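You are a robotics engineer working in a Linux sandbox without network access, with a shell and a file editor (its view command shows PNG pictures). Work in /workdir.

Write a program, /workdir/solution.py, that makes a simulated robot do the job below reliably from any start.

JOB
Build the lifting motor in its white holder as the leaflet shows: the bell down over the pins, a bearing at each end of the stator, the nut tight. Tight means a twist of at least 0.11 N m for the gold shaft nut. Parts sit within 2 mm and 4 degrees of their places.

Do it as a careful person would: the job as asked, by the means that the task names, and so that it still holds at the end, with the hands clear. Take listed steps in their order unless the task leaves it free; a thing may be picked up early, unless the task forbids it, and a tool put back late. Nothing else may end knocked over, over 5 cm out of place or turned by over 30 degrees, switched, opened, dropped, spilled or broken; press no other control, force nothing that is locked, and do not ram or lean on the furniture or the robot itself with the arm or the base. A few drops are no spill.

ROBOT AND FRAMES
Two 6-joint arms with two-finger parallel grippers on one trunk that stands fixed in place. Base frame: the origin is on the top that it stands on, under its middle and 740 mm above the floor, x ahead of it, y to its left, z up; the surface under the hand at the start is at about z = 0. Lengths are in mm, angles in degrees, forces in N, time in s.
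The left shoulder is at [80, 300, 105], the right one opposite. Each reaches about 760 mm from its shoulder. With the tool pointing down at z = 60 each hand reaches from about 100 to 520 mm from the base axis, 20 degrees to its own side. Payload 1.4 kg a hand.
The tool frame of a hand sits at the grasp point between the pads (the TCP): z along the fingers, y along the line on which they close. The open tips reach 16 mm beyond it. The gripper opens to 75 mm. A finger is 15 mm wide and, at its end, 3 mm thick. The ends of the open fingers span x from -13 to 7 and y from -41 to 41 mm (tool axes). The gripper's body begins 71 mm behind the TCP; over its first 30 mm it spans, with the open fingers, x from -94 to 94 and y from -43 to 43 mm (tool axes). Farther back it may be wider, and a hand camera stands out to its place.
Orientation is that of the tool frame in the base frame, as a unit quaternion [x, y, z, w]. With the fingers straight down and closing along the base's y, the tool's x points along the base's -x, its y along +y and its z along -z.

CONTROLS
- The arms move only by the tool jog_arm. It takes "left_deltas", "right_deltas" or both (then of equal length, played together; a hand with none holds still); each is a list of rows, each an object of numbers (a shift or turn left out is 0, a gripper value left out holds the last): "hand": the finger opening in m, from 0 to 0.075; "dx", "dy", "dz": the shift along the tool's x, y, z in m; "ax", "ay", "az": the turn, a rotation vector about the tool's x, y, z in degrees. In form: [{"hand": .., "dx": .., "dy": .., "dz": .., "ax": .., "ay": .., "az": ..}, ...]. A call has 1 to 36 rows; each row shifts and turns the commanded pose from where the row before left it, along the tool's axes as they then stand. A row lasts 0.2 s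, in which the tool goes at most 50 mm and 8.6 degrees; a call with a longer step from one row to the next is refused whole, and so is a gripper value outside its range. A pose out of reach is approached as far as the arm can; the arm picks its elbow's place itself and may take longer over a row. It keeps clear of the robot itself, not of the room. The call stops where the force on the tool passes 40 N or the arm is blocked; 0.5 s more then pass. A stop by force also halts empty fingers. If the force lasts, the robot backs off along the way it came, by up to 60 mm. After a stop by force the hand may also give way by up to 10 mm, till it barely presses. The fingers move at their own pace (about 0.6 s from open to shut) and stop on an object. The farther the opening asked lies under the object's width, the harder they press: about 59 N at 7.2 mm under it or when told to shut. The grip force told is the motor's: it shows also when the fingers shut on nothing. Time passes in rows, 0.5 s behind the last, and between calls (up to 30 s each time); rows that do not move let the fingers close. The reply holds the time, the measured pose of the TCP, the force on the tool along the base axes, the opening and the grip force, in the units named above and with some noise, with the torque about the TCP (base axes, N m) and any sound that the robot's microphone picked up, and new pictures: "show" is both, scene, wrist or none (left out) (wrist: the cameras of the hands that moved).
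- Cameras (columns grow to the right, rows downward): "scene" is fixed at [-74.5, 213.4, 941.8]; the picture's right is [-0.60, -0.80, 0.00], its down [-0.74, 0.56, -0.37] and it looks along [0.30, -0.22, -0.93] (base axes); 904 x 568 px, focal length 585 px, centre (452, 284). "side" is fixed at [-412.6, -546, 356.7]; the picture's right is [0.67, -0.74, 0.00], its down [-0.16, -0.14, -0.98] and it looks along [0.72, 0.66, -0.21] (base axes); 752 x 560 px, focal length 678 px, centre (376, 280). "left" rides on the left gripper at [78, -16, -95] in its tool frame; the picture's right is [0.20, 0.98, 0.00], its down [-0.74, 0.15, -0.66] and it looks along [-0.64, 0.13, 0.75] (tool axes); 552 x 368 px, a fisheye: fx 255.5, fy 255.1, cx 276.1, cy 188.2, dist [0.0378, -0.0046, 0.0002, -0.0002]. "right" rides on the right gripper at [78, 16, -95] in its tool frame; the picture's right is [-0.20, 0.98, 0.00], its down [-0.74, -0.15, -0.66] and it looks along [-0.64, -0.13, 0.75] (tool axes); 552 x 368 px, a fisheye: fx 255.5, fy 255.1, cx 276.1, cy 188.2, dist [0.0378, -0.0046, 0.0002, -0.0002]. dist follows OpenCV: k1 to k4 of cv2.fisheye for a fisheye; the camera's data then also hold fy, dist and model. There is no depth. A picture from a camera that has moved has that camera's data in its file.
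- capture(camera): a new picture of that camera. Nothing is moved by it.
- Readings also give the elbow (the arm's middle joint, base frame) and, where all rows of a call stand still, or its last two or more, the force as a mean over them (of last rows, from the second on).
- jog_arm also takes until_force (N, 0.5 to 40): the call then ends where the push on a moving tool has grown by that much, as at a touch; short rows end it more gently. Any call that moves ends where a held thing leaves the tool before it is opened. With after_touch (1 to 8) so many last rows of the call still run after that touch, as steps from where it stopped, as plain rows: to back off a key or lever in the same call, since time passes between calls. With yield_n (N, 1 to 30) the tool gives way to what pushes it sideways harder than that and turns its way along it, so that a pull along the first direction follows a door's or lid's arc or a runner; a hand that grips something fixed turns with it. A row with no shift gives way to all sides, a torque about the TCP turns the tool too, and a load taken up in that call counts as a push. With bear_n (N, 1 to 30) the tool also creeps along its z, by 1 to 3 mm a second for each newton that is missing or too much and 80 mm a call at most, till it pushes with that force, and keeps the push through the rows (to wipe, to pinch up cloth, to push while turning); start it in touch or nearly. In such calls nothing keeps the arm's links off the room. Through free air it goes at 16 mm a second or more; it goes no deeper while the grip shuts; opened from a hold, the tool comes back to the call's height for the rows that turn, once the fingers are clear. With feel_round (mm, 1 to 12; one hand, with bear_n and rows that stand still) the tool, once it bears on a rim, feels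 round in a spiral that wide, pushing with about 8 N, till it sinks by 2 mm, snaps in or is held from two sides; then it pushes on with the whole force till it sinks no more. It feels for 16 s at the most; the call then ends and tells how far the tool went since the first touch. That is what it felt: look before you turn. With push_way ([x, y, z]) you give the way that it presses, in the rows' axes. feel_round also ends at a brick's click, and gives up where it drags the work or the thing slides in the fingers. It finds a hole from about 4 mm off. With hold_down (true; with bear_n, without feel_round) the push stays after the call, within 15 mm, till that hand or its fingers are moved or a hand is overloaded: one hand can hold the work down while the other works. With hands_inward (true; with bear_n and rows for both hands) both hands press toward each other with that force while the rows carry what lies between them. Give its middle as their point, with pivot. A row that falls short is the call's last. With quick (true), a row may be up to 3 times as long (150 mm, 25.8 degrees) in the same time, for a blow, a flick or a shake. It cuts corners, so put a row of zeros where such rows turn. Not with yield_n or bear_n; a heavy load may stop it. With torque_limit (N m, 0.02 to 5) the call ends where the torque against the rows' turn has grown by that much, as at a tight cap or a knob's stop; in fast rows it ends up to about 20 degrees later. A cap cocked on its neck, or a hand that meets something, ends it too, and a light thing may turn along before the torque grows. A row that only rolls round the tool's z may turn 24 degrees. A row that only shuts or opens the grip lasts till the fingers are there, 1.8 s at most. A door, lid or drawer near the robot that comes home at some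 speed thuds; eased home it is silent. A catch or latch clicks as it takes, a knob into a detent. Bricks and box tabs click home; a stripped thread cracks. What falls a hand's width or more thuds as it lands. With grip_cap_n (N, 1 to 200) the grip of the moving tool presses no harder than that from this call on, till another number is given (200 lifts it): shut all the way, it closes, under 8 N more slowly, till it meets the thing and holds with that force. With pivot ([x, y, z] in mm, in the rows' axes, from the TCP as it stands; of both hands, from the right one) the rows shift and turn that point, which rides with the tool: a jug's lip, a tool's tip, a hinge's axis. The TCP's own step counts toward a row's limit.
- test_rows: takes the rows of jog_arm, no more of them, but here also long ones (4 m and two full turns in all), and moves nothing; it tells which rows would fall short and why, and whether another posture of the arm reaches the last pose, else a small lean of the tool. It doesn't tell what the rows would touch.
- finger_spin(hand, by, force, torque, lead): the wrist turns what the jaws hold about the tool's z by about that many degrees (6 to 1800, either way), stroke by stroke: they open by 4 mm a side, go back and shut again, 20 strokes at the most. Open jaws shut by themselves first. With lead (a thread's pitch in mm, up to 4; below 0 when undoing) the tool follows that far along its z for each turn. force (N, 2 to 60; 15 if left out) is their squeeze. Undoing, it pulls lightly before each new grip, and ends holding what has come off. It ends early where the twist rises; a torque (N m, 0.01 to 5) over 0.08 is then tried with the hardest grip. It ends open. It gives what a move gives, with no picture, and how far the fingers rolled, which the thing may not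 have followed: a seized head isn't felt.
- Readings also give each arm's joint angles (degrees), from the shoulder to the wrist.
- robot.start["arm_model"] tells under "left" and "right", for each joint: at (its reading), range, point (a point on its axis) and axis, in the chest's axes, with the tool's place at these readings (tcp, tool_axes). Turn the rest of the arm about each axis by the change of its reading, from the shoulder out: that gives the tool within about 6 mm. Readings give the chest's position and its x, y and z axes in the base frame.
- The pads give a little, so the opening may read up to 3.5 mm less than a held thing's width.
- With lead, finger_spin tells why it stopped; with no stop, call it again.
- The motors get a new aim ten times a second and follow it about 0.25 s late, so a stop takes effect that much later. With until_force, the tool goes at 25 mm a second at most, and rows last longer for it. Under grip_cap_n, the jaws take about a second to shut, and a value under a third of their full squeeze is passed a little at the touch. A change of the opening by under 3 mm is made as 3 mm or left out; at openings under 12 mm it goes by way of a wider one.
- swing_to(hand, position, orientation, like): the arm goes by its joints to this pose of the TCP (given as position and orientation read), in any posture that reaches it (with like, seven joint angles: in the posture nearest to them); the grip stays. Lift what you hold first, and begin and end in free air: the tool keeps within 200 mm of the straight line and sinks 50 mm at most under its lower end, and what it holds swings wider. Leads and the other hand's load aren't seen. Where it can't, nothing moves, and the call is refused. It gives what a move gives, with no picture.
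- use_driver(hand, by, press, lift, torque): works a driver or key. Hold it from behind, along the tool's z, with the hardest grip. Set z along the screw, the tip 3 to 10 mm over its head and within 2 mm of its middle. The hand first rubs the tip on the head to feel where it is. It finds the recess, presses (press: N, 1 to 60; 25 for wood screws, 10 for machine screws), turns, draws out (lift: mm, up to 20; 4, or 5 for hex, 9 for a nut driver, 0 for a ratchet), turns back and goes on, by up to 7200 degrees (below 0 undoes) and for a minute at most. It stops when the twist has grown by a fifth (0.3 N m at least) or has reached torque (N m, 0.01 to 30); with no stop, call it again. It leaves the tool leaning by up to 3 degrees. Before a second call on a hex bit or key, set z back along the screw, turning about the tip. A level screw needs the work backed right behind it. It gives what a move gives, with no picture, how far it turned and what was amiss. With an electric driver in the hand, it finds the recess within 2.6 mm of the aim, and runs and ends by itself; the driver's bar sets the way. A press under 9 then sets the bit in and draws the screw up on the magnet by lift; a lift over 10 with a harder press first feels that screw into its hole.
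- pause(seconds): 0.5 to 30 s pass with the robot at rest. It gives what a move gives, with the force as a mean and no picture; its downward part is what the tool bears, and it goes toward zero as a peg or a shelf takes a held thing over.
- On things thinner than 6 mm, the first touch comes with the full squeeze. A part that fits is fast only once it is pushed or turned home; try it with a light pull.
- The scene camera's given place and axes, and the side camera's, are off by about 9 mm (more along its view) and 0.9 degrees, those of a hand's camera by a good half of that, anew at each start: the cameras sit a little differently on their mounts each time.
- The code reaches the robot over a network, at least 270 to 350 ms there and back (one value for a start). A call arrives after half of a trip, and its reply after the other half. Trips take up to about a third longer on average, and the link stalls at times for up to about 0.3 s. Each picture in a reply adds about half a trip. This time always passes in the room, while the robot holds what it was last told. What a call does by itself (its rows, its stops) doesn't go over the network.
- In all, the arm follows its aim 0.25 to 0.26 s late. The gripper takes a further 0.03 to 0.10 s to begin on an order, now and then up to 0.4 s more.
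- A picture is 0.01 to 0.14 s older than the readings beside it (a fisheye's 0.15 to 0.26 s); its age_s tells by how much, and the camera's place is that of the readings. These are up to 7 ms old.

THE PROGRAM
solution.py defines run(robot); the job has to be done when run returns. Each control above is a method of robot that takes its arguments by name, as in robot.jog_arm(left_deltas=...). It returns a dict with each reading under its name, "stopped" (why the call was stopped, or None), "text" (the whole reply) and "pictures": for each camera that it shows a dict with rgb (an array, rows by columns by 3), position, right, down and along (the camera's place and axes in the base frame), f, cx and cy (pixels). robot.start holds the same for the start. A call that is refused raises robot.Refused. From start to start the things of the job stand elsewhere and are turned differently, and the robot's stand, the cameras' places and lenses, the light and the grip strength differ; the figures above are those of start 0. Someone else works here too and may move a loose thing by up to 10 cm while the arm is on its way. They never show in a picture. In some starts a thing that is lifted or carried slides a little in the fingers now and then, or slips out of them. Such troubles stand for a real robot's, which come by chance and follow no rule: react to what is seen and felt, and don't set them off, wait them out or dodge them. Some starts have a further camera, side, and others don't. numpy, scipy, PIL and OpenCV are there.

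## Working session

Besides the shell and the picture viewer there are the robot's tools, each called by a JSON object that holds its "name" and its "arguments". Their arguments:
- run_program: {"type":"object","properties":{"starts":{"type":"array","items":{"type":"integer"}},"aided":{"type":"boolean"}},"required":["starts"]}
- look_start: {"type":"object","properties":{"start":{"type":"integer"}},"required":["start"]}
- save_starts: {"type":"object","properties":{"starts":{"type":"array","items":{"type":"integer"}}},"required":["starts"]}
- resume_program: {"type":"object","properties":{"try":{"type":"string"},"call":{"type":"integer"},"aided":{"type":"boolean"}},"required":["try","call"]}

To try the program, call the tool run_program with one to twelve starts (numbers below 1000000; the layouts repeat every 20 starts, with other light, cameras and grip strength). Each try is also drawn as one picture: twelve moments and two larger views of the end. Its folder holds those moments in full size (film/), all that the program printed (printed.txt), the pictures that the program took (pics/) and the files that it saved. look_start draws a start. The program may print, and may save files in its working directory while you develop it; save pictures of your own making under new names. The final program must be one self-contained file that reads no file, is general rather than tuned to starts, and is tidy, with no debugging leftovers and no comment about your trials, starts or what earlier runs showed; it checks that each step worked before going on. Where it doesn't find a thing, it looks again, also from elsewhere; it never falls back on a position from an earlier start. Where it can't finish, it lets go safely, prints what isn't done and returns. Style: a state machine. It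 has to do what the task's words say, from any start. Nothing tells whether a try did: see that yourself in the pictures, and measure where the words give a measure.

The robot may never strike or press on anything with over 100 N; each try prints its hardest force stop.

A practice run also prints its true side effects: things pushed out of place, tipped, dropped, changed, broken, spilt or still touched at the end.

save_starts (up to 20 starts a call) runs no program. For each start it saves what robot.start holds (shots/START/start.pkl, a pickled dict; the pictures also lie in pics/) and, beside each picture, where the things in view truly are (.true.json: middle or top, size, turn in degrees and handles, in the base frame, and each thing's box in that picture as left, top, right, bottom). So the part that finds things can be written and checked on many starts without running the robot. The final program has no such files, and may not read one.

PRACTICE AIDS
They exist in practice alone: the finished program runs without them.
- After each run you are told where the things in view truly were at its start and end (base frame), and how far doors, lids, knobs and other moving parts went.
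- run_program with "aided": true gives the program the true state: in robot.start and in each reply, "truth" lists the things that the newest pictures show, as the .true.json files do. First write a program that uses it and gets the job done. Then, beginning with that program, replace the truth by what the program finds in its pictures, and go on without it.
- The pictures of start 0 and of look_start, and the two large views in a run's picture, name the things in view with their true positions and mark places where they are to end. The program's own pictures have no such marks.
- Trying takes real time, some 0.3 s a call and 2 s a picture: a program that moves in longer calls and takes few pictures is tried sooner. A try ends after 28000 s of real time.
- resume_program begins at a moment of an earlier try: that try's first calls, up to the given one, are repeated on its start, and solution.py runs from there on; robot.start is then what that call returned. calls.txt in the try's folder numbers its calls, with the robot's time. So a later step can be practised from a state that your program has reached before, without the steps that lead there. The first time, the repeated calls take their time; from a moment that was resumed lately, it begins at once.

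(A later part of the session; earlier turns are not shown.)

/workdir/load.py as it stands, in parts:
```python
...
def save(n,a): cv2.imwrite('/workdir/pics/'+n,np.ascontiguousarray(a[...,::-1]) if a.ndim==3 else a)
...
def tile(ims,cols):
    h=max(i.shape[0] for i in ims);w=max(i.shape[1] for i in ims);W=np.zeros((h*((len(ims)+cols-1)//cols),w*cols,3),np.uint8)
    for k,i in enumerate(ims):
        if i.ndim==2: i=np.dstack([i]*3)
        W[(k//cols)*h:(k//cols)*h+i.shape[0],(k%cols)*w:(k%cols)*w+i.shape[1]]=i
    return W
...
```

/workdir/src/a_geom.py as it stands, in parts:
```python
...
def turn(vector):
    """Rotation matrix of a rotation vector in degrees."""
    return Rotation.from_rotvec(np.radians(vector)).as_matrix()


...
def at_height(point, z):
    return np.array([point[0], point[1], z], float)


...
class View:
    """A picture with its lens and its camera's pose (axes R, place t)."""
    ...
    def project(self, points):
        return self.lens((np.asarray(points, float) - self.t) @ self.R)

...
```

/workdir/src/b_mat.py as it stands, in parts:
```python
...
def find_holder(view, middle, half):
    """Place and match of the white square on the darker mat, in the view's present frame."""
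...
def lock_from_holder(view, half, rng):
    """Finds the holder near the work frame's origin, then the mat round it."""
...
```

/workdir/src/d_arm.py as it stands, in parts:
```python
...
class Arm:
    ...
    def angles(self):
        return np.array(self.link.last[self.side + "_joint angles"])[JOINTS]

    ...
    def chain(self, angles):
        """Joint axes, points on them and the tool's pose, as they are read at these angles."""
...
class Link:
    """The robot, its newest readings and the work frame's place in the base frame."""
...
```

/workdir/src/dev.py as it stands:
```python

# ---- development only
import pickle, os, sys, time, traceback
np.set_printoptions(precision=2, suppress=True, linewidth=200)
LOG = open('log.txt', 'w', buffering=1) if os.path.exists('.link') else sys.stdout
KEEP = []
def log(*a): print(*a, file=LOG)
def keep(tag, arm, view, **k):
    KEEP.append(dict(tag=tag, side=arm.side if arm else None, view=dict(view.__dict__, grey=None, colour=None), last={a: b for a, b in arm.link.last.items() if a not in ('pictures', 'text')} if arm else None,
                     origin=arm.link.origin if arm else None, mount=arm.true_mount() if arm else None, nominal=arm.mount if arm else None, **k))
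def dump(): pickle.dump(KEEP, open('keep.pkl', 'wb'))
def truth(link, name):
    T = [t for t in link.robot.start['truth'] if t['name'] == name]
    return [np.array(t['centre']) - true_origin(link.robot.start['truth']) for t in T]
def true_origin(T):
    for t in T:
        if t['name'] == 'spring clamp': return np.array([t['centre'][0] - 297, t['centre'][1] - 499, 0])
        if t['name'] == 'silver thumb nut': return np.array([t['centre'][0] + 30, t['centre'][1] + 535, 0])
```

{"name": "resume_program", "arguments": {"try": "runs/008_start19", "call": 267, "aided": true}}

```text
start 19: the program ran to its end; ended at 575 s after 9 calls; force stops 0; side effects: lift bell is still touched; picture: runs/010_start19/film.png
truly, at the start (base frame, mm): red motor bell middle [222.0, 96.0, 24.0], turned 135.0 degrees; ball bearing middle [346.0, 260.0, 24.0], turned -105.0 degrees; wound stator middle [142.0, -184.0, 16.0], turned -125.0 degrees; ball bearing middle [320.0, 164.0, 24.0], turned -105.0 degrees; gold shaft nut middle [333.0, 212.0, 28.0], turned 75.0 degrees; bearing peg board middle [333.0, 212.0, 13.0], turned -105.0 degrees; green cell middle [334.0, -411.0, 41.0], turned 90.0 degrees; green cell middle [334.0, -457.0, 41.0], turned 90.0 degrees; wooden cell rack middle [334.0, -480.0, 15.0], turned -90.0 degrees; green cell middle [334.0, -503.0, 41.0], turned 90.0 degrees; green cell middle [334.0, -549.0, 41.0], turned 90.0 degrees; spring clamp middle [581.0, 489.0, 13.0], turned 125.0 degrees; silver thumb nut middle [254.0, -545.0, 8.0], turned 90.0 degrees; leaflet middle [550.0, 22.0, 133.0], turned -100.0 degrees; white pack shell middle [299.0, -680.0, 49.0], turned -90.0 degrees; leaflet middle [588.0, -680.0, 133.0],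 turned -90.0 degrees
truly, at the end (base frame, mm): red motor bell middle [284.0, -11.0, 32.0], turned 138.0 degrees; wound stator middle [284.0, -11.0, 31.0], turned 165.0 degrees; ball bearing middle [284.0, -11.0, 43.0], turned -135.0 degrees; gold shaft nut middle [284.0, -11.0, 63.0], turned -57.0 degrees; green cell middle [334.0, -411.0, 41.0], turned 90.0 degrees; bearing peg board middle [333.0, 212.0, 13.0], turned -105.0 degrees; green cell middle [334.0, -457.0, 41.0], turned 90.0 degrees; leaflet middle [550.0, 22.0, 133.0], turned -100.0 degrees; wooden cell rack middle [334.0, -480.0, 15.0], turned -90.0 degrees; green cell middle [334.0, -503.0, 41.0], turned 90.0 degrees; silver thumb nut middle [254.0, -545.0, 8.0], turned 90.0 degrees; green cell middle [334.0, -549.0, 41.0], turned 90.0 degrees; white pack shell middle [299.0, -680.0, 49.0], turned -90.0 degrees
.0]
left_orientation: [0.423, 0.906, -0.01, 0.008]
left_ft_force: [1.3, -2.5, 2.7]
left_mean force: [1.86, -2.77, 3.85]
left_ft_torque: [-0.02, -0.06, 0.02]
left_gripper_width: 25.6
left_grip_force: 60.4
left_joint angles: [53.6, 34.2, 0.0, 70.3, 74.2, 89.5, 3.6]
left_elbow: [160.1, 163.9, 323.0]
right_position: [238.6, -264.6, 146.6]
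right_orientation: [-0.164, 0.986, 0.018, 0.025]
right_ft_force: [0.6, 0.1, 0.0]
right_mean force: [0.01, 0.29, -0.21]
right_ft_torque: [-0.07, -0.02, -0.01]
right_gripper_width: 74.9
right_grip_force: 0.1
right_joint angles: [11.2, -12.6, 0.0, 110.4, 79.3, 88.0, -7.5]
right_elbow: [22.8, -307.1, 363.1]
left joints allow a turn about the tool's z of: [120.0, -120.0]
chest position: [0.1, -0.0, 105.0]
chest axes: [[1.0, 0.0, 0.0], [0.0, 1.0, 0.0], [0.0, 0.0, 1.0]]
None [282.8, -10.4, 79.3] [53.7, 34.2, 0.0, 70.3, 74.2, 89.5, 3.6] [1.4, -2.1, -0.2] [-0.02, -0.03, 0.0] 25.6 ['clock: 380.1', "left joints allow a turn about the tool's z of: [120.0, -120.0]"]
None [283.3, -9.5, 76.8] [59.1, 30.2, 0.0, 77.1, 71.8, 89.6, -50.7] [-0.1, -0.1, -0.6] [0.01, 0.03, 0.01] 41.0 ['clock: 387.3', 'fingers rolled: 60.0', 'strokes: 1']
[('red motor', [284.0, -10.0, 32.0], 147.0, 0), ('wound sta', [284.0, -10.0, 31.0], -177.0, 0), ('ball bear', [284.0, -10.0, 43.0], -120.0, 0), ('gold shaf', [284.0, -10.0, 63.0], -19.0, 0)]
None [281.8, -11.1, 64.0] [60.6, 19.7, 0.0, 95.4, 64.1, 90.5, -117.8] [1.0, 0.2, -0.6] [0.02, -0.03, 0.02] 74.9 ['clock: 453.8', 'fingers rolled: 43.0', 'strokes: 4']
[('red motor', [284.0, -10.0, 32.0], 137.0, 0), ('wound sta', [284.0, -10.0, 31.0], 166.0, 0), ('ball bear', [284.0, -10.0, 43.0], -139.0, 0), ('gold shaf', [284.0, -10.0, 63.0], -58.0, 0)]
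None [278.9, -12.5, 51.4] [61.4, 20.3, 0.0, 97.6, 61.4, 91.3, -117.6] [0.4, -0.5, 0.4] [0.05, 0.0, 0.01] 74.9 ['clock: 520.0', 'fingers rolled: 3.0', 'strokes: 3']
[('red motor', [284.0, -11.0, 32.0], 138.0, 0), ('wound sta', [284.0, -11.0, 31.0], 166.0, 0), ('ball bear', [284.0, -11.0, 43.0], -137.0, 0), ('gold shaf', [284.0, -11.0, 63.0], -57.0, 0)]
the arm has no room for the strokes [277.7, -11.6, 42.9] [61.6, 20.6, 0.0, 99.3, 59.6, 91.5, -117.7] [0.6, -0.5, 0.4] [0.11, 0.02, 0.0] 57.3 ['clock: 574.5', 'fingers rolled: 3.0', 'strokes: 3', 'stopped: the arm has no room for the strokes']
[('red motor', [284.0, -11.0, 32.0], 138.0, 0), ('wound sta', [284.0, -11.0, 31.0], 165.0, 0), ('ball bear', [284.0, -11.0, 43.0], -135.0, 0), ('gold shaf', [284.0, -11.0, 63.0], -57.0, 0)]
```

View /workdir/runs/009_start19/film.png

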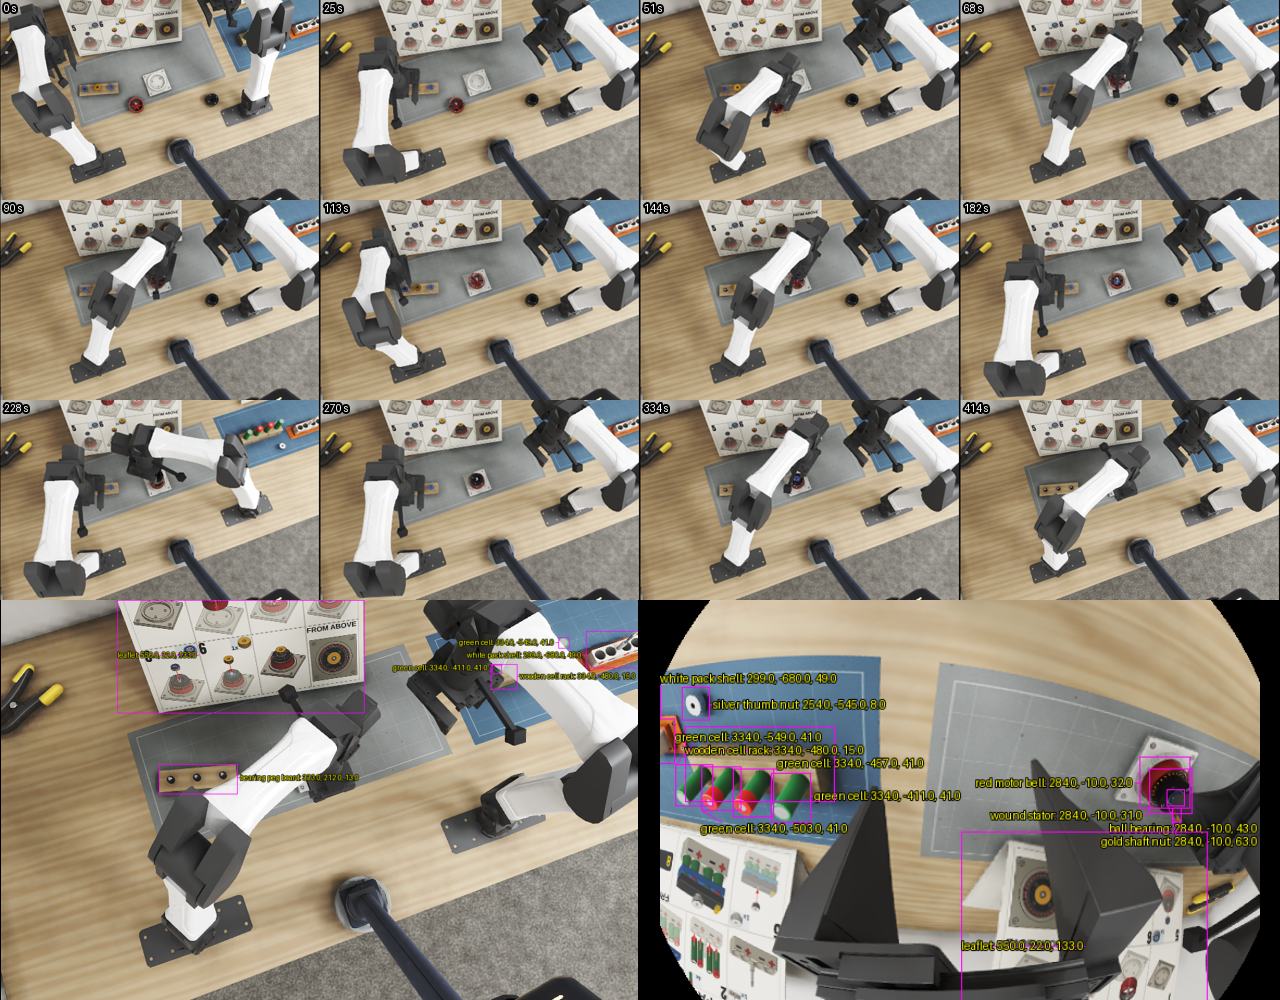

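```bash
cd /workdir && cat > solution.py <<'E'
import numpy as np
def run(robot):
    f=open('log.txt','w',buffering=1)
    def say(t,r): print(t,r['stopped'],r['left_position'],r['left_joint angles'][-1],r['left_ft_force'],r['left_ft_torque'],r['left_gripper_width'],[l for l in r['text'].split('\n') if not l.startswith(('left','right_','chest','clock'))],file=f)
    def tr():
        r=robot.capture(camera='right');print('    ',[(t['name'][:9],t['centre'][2],t['yaw'],t['tilt']) for t in r['truth'] if abs(t['centre'][0]-284)+abs(t['centre'][1]+10)<20],file=f)
    J=lambda rows,**k:robot.jog_arm(left_deltas=rows,**k)
    say('s',J([{'dz':-.002}]))
    say('t',J([{'az':10}]*5))
    for i in range(14):
        J([{'dz':-.003}]);J([{'hand':.036}]);say('back',J([{'az':-20}]*5))
        J([{'hand':0}]);r=J([{'dz':.003}]+[{'az':10,'dz':.00004}]*10,torque_limit=.15);say('turn',r);tr()
        if r['stopped']: break
E
```

```text
(no output)
```

{"name": "resume_program", "arguments": {"try": "runs/008_start19", "call": 267, "aided": true}}

```text
start 19: the program ran to its end; ended at 511 s after 86 calls; force stops 0; side effects: lift nut is still touched; picture: runs/011_start19/film.png
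truly, at the start (base frame, mm): red motor bell middle [222.0, 96.0, 24.0], turned 135.0 degrees; ball bearing middle [346.0, 260.0, 24.0], turned -105.0 degrees; wound stator middle [142.0, -184.0, 16.0], turned -125.0 degrees; ball bearing middle [320.0, 164.0, 24.0], turned -105.0 degrees; gold shaft nut middle [333.0, 212.0, 28.0], turned 75.0 degrees; bearing peg board middle [333.0, 212.0, 13.0], turned -105.0 degrees; green cell middle [334.0, -411.0, 41.0], turned 90.0 degrees; green cell middle [334.0, -457.0, 41.0], turned 90.0 degrees; wooden cell rack middle [334.0, -480.0, 15.0], turned -90.0 degrees; green cell middle [334.0, -503.0, 41.0], turned 90.0 degrees; green cell middle [334.0, -549.0, 41.0], turned 90.0 degrees; spring clamp middle [581.0, 489.0, 13.0], turned 125.0 degrees; silver thumb nut middle [254.0, -545.0, 8.0], turned 90.0 degrees; leaflet middle [550.0, 22.0, 133.0], turned -100.0 degrees; white pack shell middle [299.0, -680.0, 49.0], turned -90.0 degrees; leaflet middle [588.0, -680.0, 133.0], turned -90.0 degrees
truly, at the end (base frame, mm): red motor bell middle [284.0, -10.0, 32.0], turned 136.0 degrees; wound stator middle [284.0, -11.0, 31.0], turned 171.0 degrees; ball bearing middle [284.0, -10.0, 44.0], turned -132.0 degrees; gold shaft nut middle [283.0, -10.0, 59.0], turned 53.0 degrees; green cell middle [334.0, -411.0, 41.0], turned 90.0 degrees; bearing peg board middle [333.0, 212.0, 13.0], turned -105.0 degrees; green cell middle [334.0, -457.0, 41.0], turned 90.0 degrees; leaflet middle [550.0, 22.0, 133.0], turned -100.0 degrees; wooden cell rack middle [334.0, -480.0, 15.0], turned -90.0 degrees; green cell middle [334.0, -503.0, 41.0], turned 90.0 degrees; silver thumb nut middle [254.0, -545.0, 8.0], turned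 90.0 degrees; green cell middle [334.0, -549.0, 41.0], turned 90.0 degrees; white pack shell middle [299.0, -680.0, 49.0], turned -90.0 degrees
```

```bash
cd /workdir && cat runs/011_start19/log.txt | cut -c1-220
```

```text
s None [283.1, -10.3, 79.1] 3.6 [0.6, -1.0, -0.3] [-0.03, -0.05, 0.0] 25.6 []
t None [282.8, -10.3, 79.3] -41.4 [2.4, -4.0, 3.2] [-0.02, 0.11, 0.05] 25.6 []
back None [282.4, -11.0, 76.3] 48.7 [3.1, -4.7, 1.5] [0.05, 0.0, -0.09] 35.8 []
turn None [283.2, -9.3, 76.0] -41.1 [1.7, -3.4, 1.6] [0.02, 0.04, 0.09] 25.6 []
     [('red motor', 32.0, 144.0, 0), ('wound sta', 31.0, -179.0, 0), ('ball bear', 44.0, -123.0, 0), ('gold shaf', 63.0, -108.0, 0)]
back None [282.4, -11.6, 76.3] 48.7 [4.3, -4.6, 0.7] [0.05, 0.11, -0.07] 35.5 []
turn None [282.1, -10.4, 76.7] -41.1 [3.3, -5.2, 3.5] [0.0, 0.19, 0.11] 25.3 []
     [('red motor', 32.0, 139.0, 0), ('wound sta', 31.0, 176.0, 0), ('ball bear', 44.0, -127.0, 0), ('gold shaf', 63.0, 153.0, 1)]
back None [281.0, -11.2, 76.1] 48.9 [-2.8, 4.6, -1.2] [-0.1, 0.0, -0.06] 36.2 []
turn None [282.0, -9.3, 76.4] -41.1 [3.4, -4.8, 2.9] [0.06, 0.21, 0.08] 25.6 []
     [('red motor', 32.0, 137.0, 0), ('wound sta', 31.0, 173.0, 0), ('ball bear', 44.0, -130.0, 0), ('gold shaf', 62.0, 55.0, 0)]
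back None [282.0, -10.0, 76.2] 48.9 [-4.7, 4.5, -1.7] [-0.08, 0.02, -0.08] 35.8 []
turn None [282.4, -9.4, 76.8] -40.9 [2.1, -3.7, 1.7] [-0.01, 0.02, 0.07] 25.6 []
     [('red motor', 32.0, 136.0, 1), ('wound sta', 31.0, 172.0, 1), ('ball bear', 44.0, -131.0, 1), ('gold shaf', 62.0, -44.0, 1)]
back None [282.2, -11.3, 76.3] 48.8 [-1.1, 0.6, 0.3] [0.0, -0.01, -0.04] 35.8 []
turn None [283.0, -8.9, 76.6] -41.1 [4.0, -5.6, 3.7] [0.08, 0.11, 0.06] 25.3 []
     [('red motor', 32.0, 136.0, 1), ('wound sta', 31.0, 172.0, 1), ('ball bear', 44.0, -131.0, 1), ('gold shaf', 62.0, -143.0, 1)]
back None [282.8, -11.4, 76.4] 48.7 [-2.8, 2.0, -1.2] [-0.05, -0.01, -0.08] 36.2 []
turn None [282.7, -9.5, 76.4] -41.0 [1.8, -4.2, 1.6] [-0.06, 0.11, 0.08] 25.3 []
     [('red motor', 32.0, 136.0, 0), ('wound sta', 31.0, 172.0, 0), ('ball bear', 44.0, -131.0, 0), ('gold shaf', 61.0, 121.0, 0)]
back None [282.0, -11.1, 76.7] 48.6 [4.7, -5.9, 1.5] [0.1, -0.01, -0.08] 36.5 []
turn None [283.0, -8.6, 76.5] -40.9 [2.2, -2.4, 2.1] [-0.01, 0.03, 0.07] 25.6 []
     [('red motor', 32.0, 136.0, 1), ('wound sta', 31.0, 172.0, 1), ('ball bear', 44.0, -131.0, 1), ('gold shaf', 61.0, 22.0, 1)]
back None [283.3, -11.4, 76.2] 48.6 [-1.5, 0.3, -0.9] [-0.01, -0.05, -0.07] 35.8 []
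turn None [282.2, -9.9, 76.2] -41.0 [2.5, -2.7, 2.2] [0.03, 0.02, 0.08] 25.6 []
     [('red motor', 32.0, 136.0, 1), ('wound sta', 31.0, 172.0, 1), ('ball bear', 44.0, -131.0, 1), ('gold shaf', 61.0, -76.0, 1)]
back None [282.3, -9.9, 76.3] 48.7 [-4.2, 4.8, -2.5] [-0.04, -0.09, -0.03] 35.5 []
turn None [282.2, -9.4, 76.9] -41.0 [2.5, -3.5, 3.4] [0.0, 0.12, 0.08] 25.3 []
     [('red motor', 32.0, 136.0, 1), ('wound sta', 31.0, 172.0, 1), ('ball bear', 44.0, -132.0, 1), ('gold shaf', 60.0, -174.0, 1)]
back None [281.9, -10.7, 76.2] 48.8 [-3.5, 2.7, -1.6] [-0.06, 0.0, -0.02] 36.2 []
turn None [282.8, -8.8, 76.4] -41.1 [-0.3, 0.9, 0.4] [-0.01, 0.05, 0.06] 25.6 []
     [('red motor', 32.0, 136.0, 0), ('wound sta', 31.0, 172.0, 0), ('ball bear', 44.0, -132.0, 0), ('gold shaf', 60.0, 87.0, 0)]
back None [282.1, -10.6, 76.2] 48.6 [3.9, -4.8, 1.4] [-0.06, -0.04, -0.04] 35.5 []
turn None [282.6, -9.2, 76.3] -40.8 [1.8, -3.2, 2.4] [0.06, 0.06, 0.1] 25.6 []
     [('red motor', 32.0, 136.0, 0), ('wound sta', 31.0, 172.0, 0), ('ball bear', 44.0, -132.0, 0), ('gold shaf', 59.0, -11.0, 1)]
back None [281.9, -11.8, 76.3] 48.8 [-1.9, 2.4, -0.4] [0.0, -0.03, -0.06] 35.8 []
turn None [282.9, -9.2, 76.8] -41.0 [3.2, -6.4, 3.6] [0.1, 0.08, 0.06] 25.3 []
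     [('red motor', 32.0, 136.0, 1), ('wound sta', 31.0, 172.0, 1), ('ball bear', 44.0, -132.0, 1), ('gold shaf', 59.0, -110.0, 1)]
back None [282.7, -11.0, 76.7] 48.7 [-1.4, 0.3, 0.8] [0.02, -0.01, -0.05] 36.5 []
turn None [282.9, -9.8, 76.2] -41.2 [3.2, -6.7, 3.4] [0.1, 0.12, 0.07] 25.3 []
     [('red motor', 32.0, 136.0, 0), ('wound sta', 31.0, 172.0, 0), ('ball bear', 44.0, -132.0, 0), ('gold shaf', 59.0, 152.0, 0)]
back None [283.4, -11.0, 76.9] 48.9 [-3.3, 2.2, -0.7] [-0.02, -0.03, -0.05] 36.2 []
turn None [282.6, -9.5, 76.8] -41.0 [2.8, -2.9, 3.2] [0.04, 0.09, 0.07] 25.6 []
     [('red motor', 32.0, 136.0, 1), ('wound sta', 31.0, 171.0, 1), ('ball bear', 44.0, -132.0, 1), ('gold shaf', 59.0, 53.0, 1)]
```

```bash
cd /workdir && tail -2 runs/011_start19/calls.txt; cat > solution.py <<'E'
import numpy as np
def run(robot):
    f=open('log.txt','w',buffering=1)
    def say(t,r): print(t,r['stopped'],r['left_position'],r['left_joint angles'][-1],r['left_ft_force'],r['left_ft_torque'],r['left_gripper_width'],[l for l in r['text'].split('\n') if not l.startswith(('left','right_','chest','clock'))],file=f)
    def tr():
        r=robot.capture(camera='right');print('    ',[(t['name'][:9],t['centre'][2],t['yaw'],t['tilt']) for t in r['truth'] if abs(t['centre'][0]-284)+abs(t['centre'][1]+10)<20],file=f)
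    J=lambda rows,**k:robot.jog_arm(left_deltas=rows,**k)
    for i in range(18):
        J([{'dz':-.003}]);J([{'hand':.036}]);J([{'az':-20}]*5+[{'dz':.001 if i<4 else 0}])
        J([{'hand':0}]);r=J([{'dz':.003}]+[{'az':5,'dz':.00002}]*20,torque_limit=.15);say('turn',r);tr()
        if r['stopped']: break
E
```

```text
352 510.9 s jog_arm
353 511.2 s capture
```

{"name": "resume_program", "arguments": {"try": "runs/011_start19", "call": 353, "aided": true}}

```text
start 19: the program ran to its end; ended at 603 s after 48 calls; force stops 0; side effects: lift nut is still touched; picture: runs/012_start19/film.png
truly, at the start (base frame, mm): red motor bell middle [222.0, 96.0, 24.0], turned 135.0 degrees; ball bearing middle [346.0, 260.0, 24.0], turned -105.0 degrees; wound stator middle [142.0, -184.0, 16.0], turned -125.0 degrees; ball bearing middle [320.0, 164.0, 24.0], turned -105.0 degrees; gold shaft nut middle [333.0, 212.0, 28.0], turned 75.0 degrees; bearing peg board middle [333.0, 212.0, 13.0], turned -105.0 degrees; green cell middle [334.0, -411.0, 41.0], turned 90.0 degrees; green cell middle [334.0, -457.0, 41.0], turned 90.0 degrees; wooden cell rack middle [334.0, -480.0, 15.0], turned -90.0 degrees; green cell middle [334.0, -503.0, 41.0], turned 90.0 degrees; green cell middle [334.0, -549.0, 41.0], turned 90.0 degrees; spring clamp middle [581.0, 489.0, 13.0], turned 125.0 degrees; silver thumb nut middle [254.0, -545.0, 8.0], turned 90.0 degrees; leaflet middle [550.0, 22.0, 133.0], turned -100.0 degrees; white pack shell middle [299.0, -680.0, 49.0], turned -90.0 degrees; leaflet middle [588.0, -680.0, 133.0], turned -90.0 degrees
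truly, at the end (base frame, mm): red motor bell middle [284.0, -10.0, 32.0], turned 136.0 degrees; wound stator middle [284.0, -10.0, 31.0], turned 172.0 degrees; ball bearing middle [284.0, -10.0, 43.0], turned -130.0 degrees; gold shaft nut middle [284.0, -10.0, 56.0], turned 33.0 degrees; green cell middle [334.0, -411.0, 41.0], turned 90.0 degrees; bearing peg board middle [333.0, 212.0, 13.0], turned -105.0 degrees; green cell middle [334.0, -457.0, 41.0], turned 90.0 degrees; leaflet middle [550.0, 22.0, 133.0], turned -100.0 degrees; wooden cell rack middle [334.0, -480.0, 15.0], turned -90.0 degrees; green cell middle [334.0, -503.0, 41.0], turned 90.0 degrees; silver thumb nut middle [254.0, -545.0, 8.0], turned 90.0 degrees; green cell middle [334.0, -549.0, 41.0], turned 90.0 degrees; white pack shell middle [299.0, -680.0, 49.0], turned -90.0 degrees
```

```bash
cd /workdir && cat runs/012_start19/log.txt | cut -c1-260; tail -7 runs/012_start19/calls.txt
```

```text
turn None [282.5, -9.5, 75.3] -40.8 [0.9, -2.2, 0.7] [0.05, -0.01, 0.08] 25.6 []
     [('red motor', 32.0, 136.0, 1), ('wound sta', 31.0, 171.0, 1), ('ball bear', 44.0, -132.0, 1), ('gold shaf', 58.0, -45.0, 1)]
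turn None [282.6, -9.4, 75.4] -41.0 [3.3, -5.5, 3.2] [0.08, 0.14, 0.09] 25.3 []
     [('red motor', 32.0, 136.0, 0), ('wound sta', 31.0, 171.0, 0), ('ball bear', 44.0, -132.0, 0), ('gold shaf', 58.0, -144.0, 0)]
turn None [282.7, -9.7, 74.4] -40.9 [1.3, -1.6, 2.3] [-0.04, 0.13, 0.05] 25.6 []
     [('red motor', 32.0, 136.0, 0), ('wound sta', 31.0, 171.0, 0), ('ball bear', 44.0, -132.0, 0), ('gold shaf', 57.0, 118.0, 1)]
turn None [282.8, -9.5, 71.8] -41.0 [1.4, -3.3, 1.7] [0.05, 0.03, 0.08] 25.6 []
     [('red motor', 32.0, 136.0, 0), ('wound sta', 31.0, 171.0, 0), ('ball bear', 44.0, -131.0, 0), ('gold shaf', 57.0, 20.0, 0)]
turn None [282.4, -9.8, 72.4] -41.0 [2.7, -4.1, 3.2] [-0.04, 0.11, 0.09] 25.6 []
     [('red motor', 32.0, 136.0, 1), ('wound sta', 31.0, 171.0, 1), ('ball bear', 44.0, -131.0, 1), ('gold shaf', 57.0, -79.0, 1)]
turn None [282.2, -9.4, 72.7] -41.0 [-2.5, 4.8, -0.2] [-0.02, 0.07, 0.08] 25.3 []
     [('red motor', 32.0, 136.0, 1), ('wound sta', 31.0, 171.0, 1), ('ball bear', 44.0, -131.0, 1), ('gold shaf', 56.0, -177.0, 1)]
turn None [282.5, -9.9, 72.3] -40.9 [0.4, -2.4, 1.7] [0.03, 0.07, 0.07] 25.6 []
     [('red motor', 32.0, 136.0, 0), ('wound sta', 31.0, 171.0, 0), ('ball bear', 44.0, -131.0, 0), ('gold shaf', 56.0, 85.0, 0)]
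turn stopped in row 13 (left hand): the torque grew by the amount asked; the commanded pose is now the measured one [281.5, -9.6, 72.7] 1.7 [-1.1, 1.4, -0.6] [0.04, 0.01, -0.05] 25.6 ['stopped in row 13 (left hand): the torque grew by the amount asked; the com
     [('red motor', 32.0, 136.0, 0), ('wound sta', 31.0, 172.0, 0), ('ball bear', 43.0, -130.0, 0), ('gold shaf', 56.0, 33.0, 0)]
395 591.6 s capture
396 592.7 s jog_arm
397 593.9 s jog_arm
398 595.9 s jog_arm
399 597.1 s jog_arm
400 602.1 s jog_arm
401 602.4 s capture
```

```bash
cd /workdir && cat > solution.py <<'E'
import numpy as np
from scipy.spatial.transform import Rotation
def run(robot):
    f=open('log.txt','w',buffering=1)
    R0=Rotation.from_quat(robot.start['left_orientation'])
    def tr():
        r=robot.capture(camera='right');return [(t['centre'][2],t['yaw'],t['tilt']) for t in r['truth'] if abs(t['centre'][0]-284)+abs(t['centre'][1]+10)<20]
    J=lambda rows,**k:robot.jog_arm(left_deltas=rows,**k)
    for i in range(45):
        r=J([{'az':1 if i<20 else 2},{},{}]);d=np.degrees((R0.inv()*Rotation.from_quat(r['left_orientation'])).as_rotvec())
        print(i,np.round(d,1),r['left_joint angles'][-1],r['left_mean force'],r['left_ft_torque'],tr() if i%3==0 else '',[l[:80] for l in r['text'].split('\n') if not l.startswith(('left','right_','chest','clock'))],file=f)
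E
```

```text
(no output)
```

{"name": "resume_program", "arguments": {"try": "runs/012_start19", "call": 401, "aided": true}}

```text
start 19: the program ran to its end; ended at 672 s after 60 calls; force stops 0; side effects: lift nut is still touched; picture: runs/013_start19/film.png
truly, at the start (base frame, mm): red motor bell middle [222.0, 96.0, 24.0], turned 135.0 degrees; ball bearing middle [346.0, 260.0, 24.0], turned -105.0 degrees; wound stator middle [142.0, -184.0, 16.0], turned -125.0 degrees; ball bearing middle [320.0, 164.0, 24.0], turned -105.0 degrees; gold shaft nut middle [333.0, 212.0, 28.0], turned 75.0 degrees; bearing peg board middle [333.0, 212.0, 13.0], turned -105.0 degrees; green cell middle [334.0, -411.0, 41.0], turned 90.0 degrees; green cell middle [334.0, -457.0, 41.0], turned 90.0 degrees; wooden cell rack middle [334.0, -480.0, 15.0], turned -90.0 degrees; green cell middle [334.0, -503.0, 41.0], turned 90.0 degrees; green cell middle [334.0, -549.0, 41.0], turned 90.0 degrees; spring clamp middle [581.0, 489.0, 13.0], turned 125.0 degrees; silver thumb nut middle [254.0, -545.0, 8.0], turned 90.0 degrees; leaflet middle [550.0, 22.0, 133.0], turned -100.0 degrees; white pack shell middle [299.0, -680.0, 49.0], turned -90.0 degrees; leaflet middle [588.0, -680.0, 133.0], turned -90.0 degrees
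truly, at the end (base frame, mm): red motor bell middle [284.0, -10.0, 32.0], turned 135.0 degrees; wound stator middle [284.0, -10.0, 31.0], turned 171.0 degrees; ball bearing middle [284.0, -10.0, 44.0], turned -131.0 degrees; gold shaft nut middle [284.0, -10.0, 56.0], turned 26.0 degrees; green cell middle [334.0, -411.0, 41.0], turned 90.0 degrees; bearing peg board middle [333.0, 212.0, 13.0], turned -105.0 degrees; green cell middle [334.0, -457.0, 41.0], turned 90.0 degrees; leaflet middle [550.0, 22.0, 133.0], turned -100.0 degrees; wooden cell rack middle [334.0, -480.0, 15.0], turned -90.0 degrees; green cell middle [334.0, -503.0, 41.0], turned 90.0 degrees; silver thumb nut middle [254.0, -545.0, 8.0], turned 90.0 degrees; green cell middle [334.0, -549.0, 41.0], turned 90.0 degrees; white pack shell middle [299.0, -680.0, 49.0], turned -90.0 degrees
```

```bash
cd /workdir && cat runs/013_start19/log.txt | cut -c1-200
```

```text
0 [0.  0.  0.5] 1.2 [-0.22, 0.02, -0.36] [0.04, 0.0, 0.04] [(32.0, 136.0, 0), (31.0, 172.0, 0), (43.0, -130.0, 0), (56.0, 33.0, 0)] []
1 [0.  0.  0.9] 0.9 [-0.2, 0.24, 0.13] [0.06, 0.06, 0.13]  []
2 [0.2 0.1 1.5] 0.3 [-1.92, 1.44, 0.08] [0.04, -0.02, 0.23]  []
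3 [0.2 0.1 2.2] -0.4 [0.57, -1.32, 0.96] [0.08, 0.02, 0.22] [(32.0, 135.0, 0), (31.0, 171.0, 0), (44.0, -131.0, 0), (56.0, 31.0, 0)] []
4 [0.2 0.1 3.3] -1.4 [-0.3, 0.26, 0.19] [0.03, -0.01, 0.21]  []
5 [ 0.2 -0.1  4.4] -2.3 [-0.03, -0.1, 0.36] [0.01, -0.04, 0.26]  []
6 [ 0.1 -0.   5.4] -3.2 [-0.22, 0.3, 0.23] [0.04, -0.02, 0.2] [(32.0, 135.0, 0), (31.0, 171.0, 0), (44.0, -131.0, 0), (56.0, 28.0, 0)] []
7 [0.  0.1 6.3] -4.0 [-1.84, 2.97, 0.44] [-0.06, -0.02, 0.23]  []
8 [0.1 0.2 7.2] -4.8 [0.79, -1.26, 0.19] [0.06, 0.01, 0.27]  []
9 [0.1 0.  7.2] -4.9 [1.05, -1.46, 1.19] [0.07, -0.02, 0.42] [(32.0, 135.0, 0), (31.0, 171.0, 0), (43.0, -131.0, 0), (56.0, 26.0, 0)] []
10 [0.1 0.  7.6] -5.2 [-0.72, 0.82, 0.77] [0.06, -0.01, 0.5]  []
11 [0.2 0.  8.6] -6.1 [1.17, -1.82, 1.36] [0.09, -0.01, 0.51]  []
12 [0.2 0.  9.7] -7.0 [0.99, -1.91, 1.56] [0.09, 0.03, 0.49] [(32.0, 135.0, 0), (31.0, 171.0, 0), (43.0, -131.0, 0), (56.0, 26.0, 0)] []
13 [ 0.3 -0.  10.7] -8.0 [0.57, -0.75, 1.11] [0.0, -0.02, 0.46]  []
14 [ 0.3 -0.  11.9] -9.0 [1.6, -2.58, 1.22] [0.08, -0.01, 0.42]  []
15 [ 0.2  0.1 13.3] -10.3 [1.02, -1.95, 0.83] [0.04, -0.02, 0.42] [(32.0, 135.0, 0), (31.0, 171.0, 0), (44.0, -131.0, 0), (56.0, 26.0, 0)] []
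16 [-0.  -0.1 14.6] -11.5 [0.63, -0.38, 0.45] [0.04, 0.03, 0.34]  []
17 [ 0.1 -0.1 15.7] -12.4 [2.18, -3.4, 1.51] [0.08, -0.01, 0.3]  []
18 [ 0.2 -0.2 17. ] -13.7 [2.2, -3.59, 1.85] [0.07, 0.01, 0.28] [(32.0, 135.0, 0), (31.0, 171.0, 0), (43.0, -131.0, 0), (56.0, 26.0, 0)] []
19 [ 0.1 -0.2 18.1] -14.6 [0.94, -1.07, 0.44] [0.0, 0.03, 0.26]  []
20 [-0.  -0.1 20.5] -16.6 [1.82, -3.42, 1.9] [0.09, 0.02, 0.2]  []
21 [ 0.  -0.5 22.8] -18.8 [-0.73, 0.37, 0.8] [-0.04, -0.01, 0.2] [(32.0, 135.0, 0), (31.0, 171.0, 0), (43.0, -131.0, 0), (56.0, 26.0, 0)] []
22 [ 0.2 -0.6 24.3] -20.1 [0.57, -1.56, 0.85] [-0.01, -0.01, 0.22]  []
23 [ 0.2 -0.6 25.9] -21.6 [-0.33, 0.01, 0.54] [0.03, 0.02, 0.34]  []
24 [ 0.2 -0.7 26.9] -22.5 [2.38, -4.33, 1.96] [0.05, 0.03, 0.5] [(32.0, 135.0, 0), (31.0, 171.0, 0), (43.0, -131.0, 0), (56.0, 26.0, 0)] []
25 [ 0.1 -0.8 28.1] -23.6 [0.07, 0.08, 0.53] [-0.01, 0.02, 0.63]  []
26 [ 0.2 -0.8 29.5] -24.8 [-0.04, -0.39, -0.07] [-0.01, 0.01, 0.71]  []
27 [ 0.2 -0.9 31.1] -26.2 [2.14, -4.6, 1.54] [0.05, 0.01, 0.73] [(32.0, 135.0, 0), (31.0, 171.0, 0), (43.0, -131.0, 0), (56.0, 26.0, 0)] []
28 [ 0.2 -0.9 33.8] -28.8 [1.14, -2.89, 1.8] [0.07, 0.04, 0.67]  []
29 [ 0.4 -0.8 36.3] -31.0 [1.41, -2.9, 1.38] [0.02, 0.02, 0.52]  []
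30 [ 0.1 -0.9 38.2] -32.8 [2.31, -3.56, 2.21] [0.01, 0.13, 0.53] [(32.0, 135.0, 0), (31.0, 171.0, 0), (43.0, -131.0, 0), (56.0, 26.0, 0)] []
31 [ 0.1 -0.6 40.6] -34.9 [2.56, -3.26, 1.32] [0.0, 0.11, 0.48]  []
32 [ 0.2 -0.7 43. ] -37.2 [2.45, -3.21, 1.27] [-0.06, 0.1, 0.38]  []
33 [ 0.2 -0.7 46. ] -40.0 [0.01, -0.04, 0.79] [0.02, 0.05, 0.3] [(32.0, 135.0, 0), (31.0, 171.0, 0), (43.0, -131.0, 0), (56.0, 26.0, 0)] []
34 [ 0.2 -0.6 48. ] -41.8 [2.19, -3.32, 1.26] [-0.04, 0.14, 0.28]  []
35 [ 0.2 -0.5 51. ] -44.4 [1.07, -1.71, 0.66] [0.01, 0.05, 0.21]  []
36 [ 0.1 -0.5 52.3] -45.7 [1.99, -3.21, 1.43] [-0.02, 0.08, 0.19] [(32.0, 135.0, 0), (31.0, 171.0, 0), (43.0, -131.0, 0), (56.0, 26.0, 0)] []
37 [ 0.1 -0.5 53.9] -47.2 [2.2, -3.35, 1.38] [0.05, 0.1, 0.26]  []
38 [ 0.3 -0.7 55.9] -49.1 [-0.77, 1.12, 0.07] [-0.03, 0.0, 0.32]  []
39 [ 0.1 -0.8 56.8] -49.9 [2.04, -3.57, 1.51] [-0.04, 0.13, 0.45] [(32.0, 135.0, 0), (31.0, 171.0, 0), (43.0, -131.0, 0), (56.0, 26.0, 0)] []
40 [ 0.2 -0.8 58.2] -51.3 [0.79, -2.28, 1.08] [-0.01, 0.1, 0.61]  []
41 [ 0.1 -1.  59.8] -52.6 [1.99, -4.18, 2.41] [0.05, 0.13, 0.71]  []
42 [ 0.1 -1.1 61.4] -54.2 [2.08, -4.0, 1.54] [0.01, 0.13, 0.69] [(32.0, 135.0, 0), (31.0, 171.0, 0), (43.0, -131.0, 0), (56.0, 26.0, 0)] []
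43 [ 0.1 -1.1 63.7] -56.5 [2.73, -3.95, 1.83] [0.04, 0.12, 0.59]  []
44 [ 0.3 -1.1 66. ] -58.7 [1.59, -1.85, 1.0] [0.0, 0.17, 0.6]  []
```

```bash
cd /workdir && cat > t_scene.py <<'E'
from load import *
rng=np.random.default_rng(0);out=[]
for s in range(20):
    d=pickle.load(open(f'shots/{s}/start.pkl','rb'));T=json.load(open(f'shots/{s}/pics/000_scene.true.json'))['things']
    for c in ('side','left','right'):
        for t in json.load(open(f'shots/{s}/pics/000_{c}.true.json'))['things']:
            if not any(u['name']==t['name'] and u['centre']==t['centre'] for u in T): T.append(t)
    v=View(d['pictures']['scene']);p,m=find_holder(v,(250,0),(150,250));v.t=v.t-p
    i=lock_from_holder(v,(10,10),rng);o=true_origin(T)
    out.append((v.__dict__,[dict(t,centre=np.array(t['centre'])-o) for t in T],p))
pickle.dump(out,open('scenes.pkl','wb'))
E
python3 t_scene.py; cat >> load.py <<'E'
def scenes():
    out=[]
    for d,T,p in pickle.load(open('/workdir/scenes.pkl','rb')):
        v=View.__new__(View);v.__dict__.update(d);out.append((v,T,p))
    return out
E
cat > t1.py <<'E'
from load import *
ims=[]
for s,(v,T,p) in enumerate(scenes()):
    a=np.clip(v.colour*100,0,255).astype(np.uint8).copy()
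    t=[t for t in T if t['name']=='leaflet' and t['centre'][1]>-500][0]
    R=turn([0,0,t['yaw']+90]);P=np.array([[-96.5,-210,0],[-96.5,210,0],[96.5,210,265],[96.5,-210,265]])@R.T+at_height(t['centre'],0)
    cv2.polylines(a,[np.int32(v.project(P)*16)],True,(0,255,0),1,cv2.LINE_AA,4)
    ims.append(cv2.resize(a,None,fx=.45,fy=.45,interpolation=cv2.INTER_AREA))
save('m.png',tile(ims,4))
class Rb: start=pickle.load(open('shots/0/start.pkl','rb'))
a=Arm(Link(Rb),'left');ax,pts,(R,p)=a.chain(a.angles());print((pts-p)@R,ax@R)
E
python3 t1.py
```

```text
[[ 333.51    3.44   59.59]
 [ 314.45    3.11   18.25]
 [ 207.46    1.02 -223.11]
 [ -44.23   -0.45 -240.13]
 [ -83.67   -0.16 -166.08]
 [ -44.13    0.12 -130.81]] [[-0.02  0.01  1.  ]
 [-0.01  1.   -0.01]
 [-0.01  1.   -0.01]
 [-0.01  1.   -0.01]
 [-1.   -0.01  0.  ]
 [-0.   -0.   -1.  ]]
```

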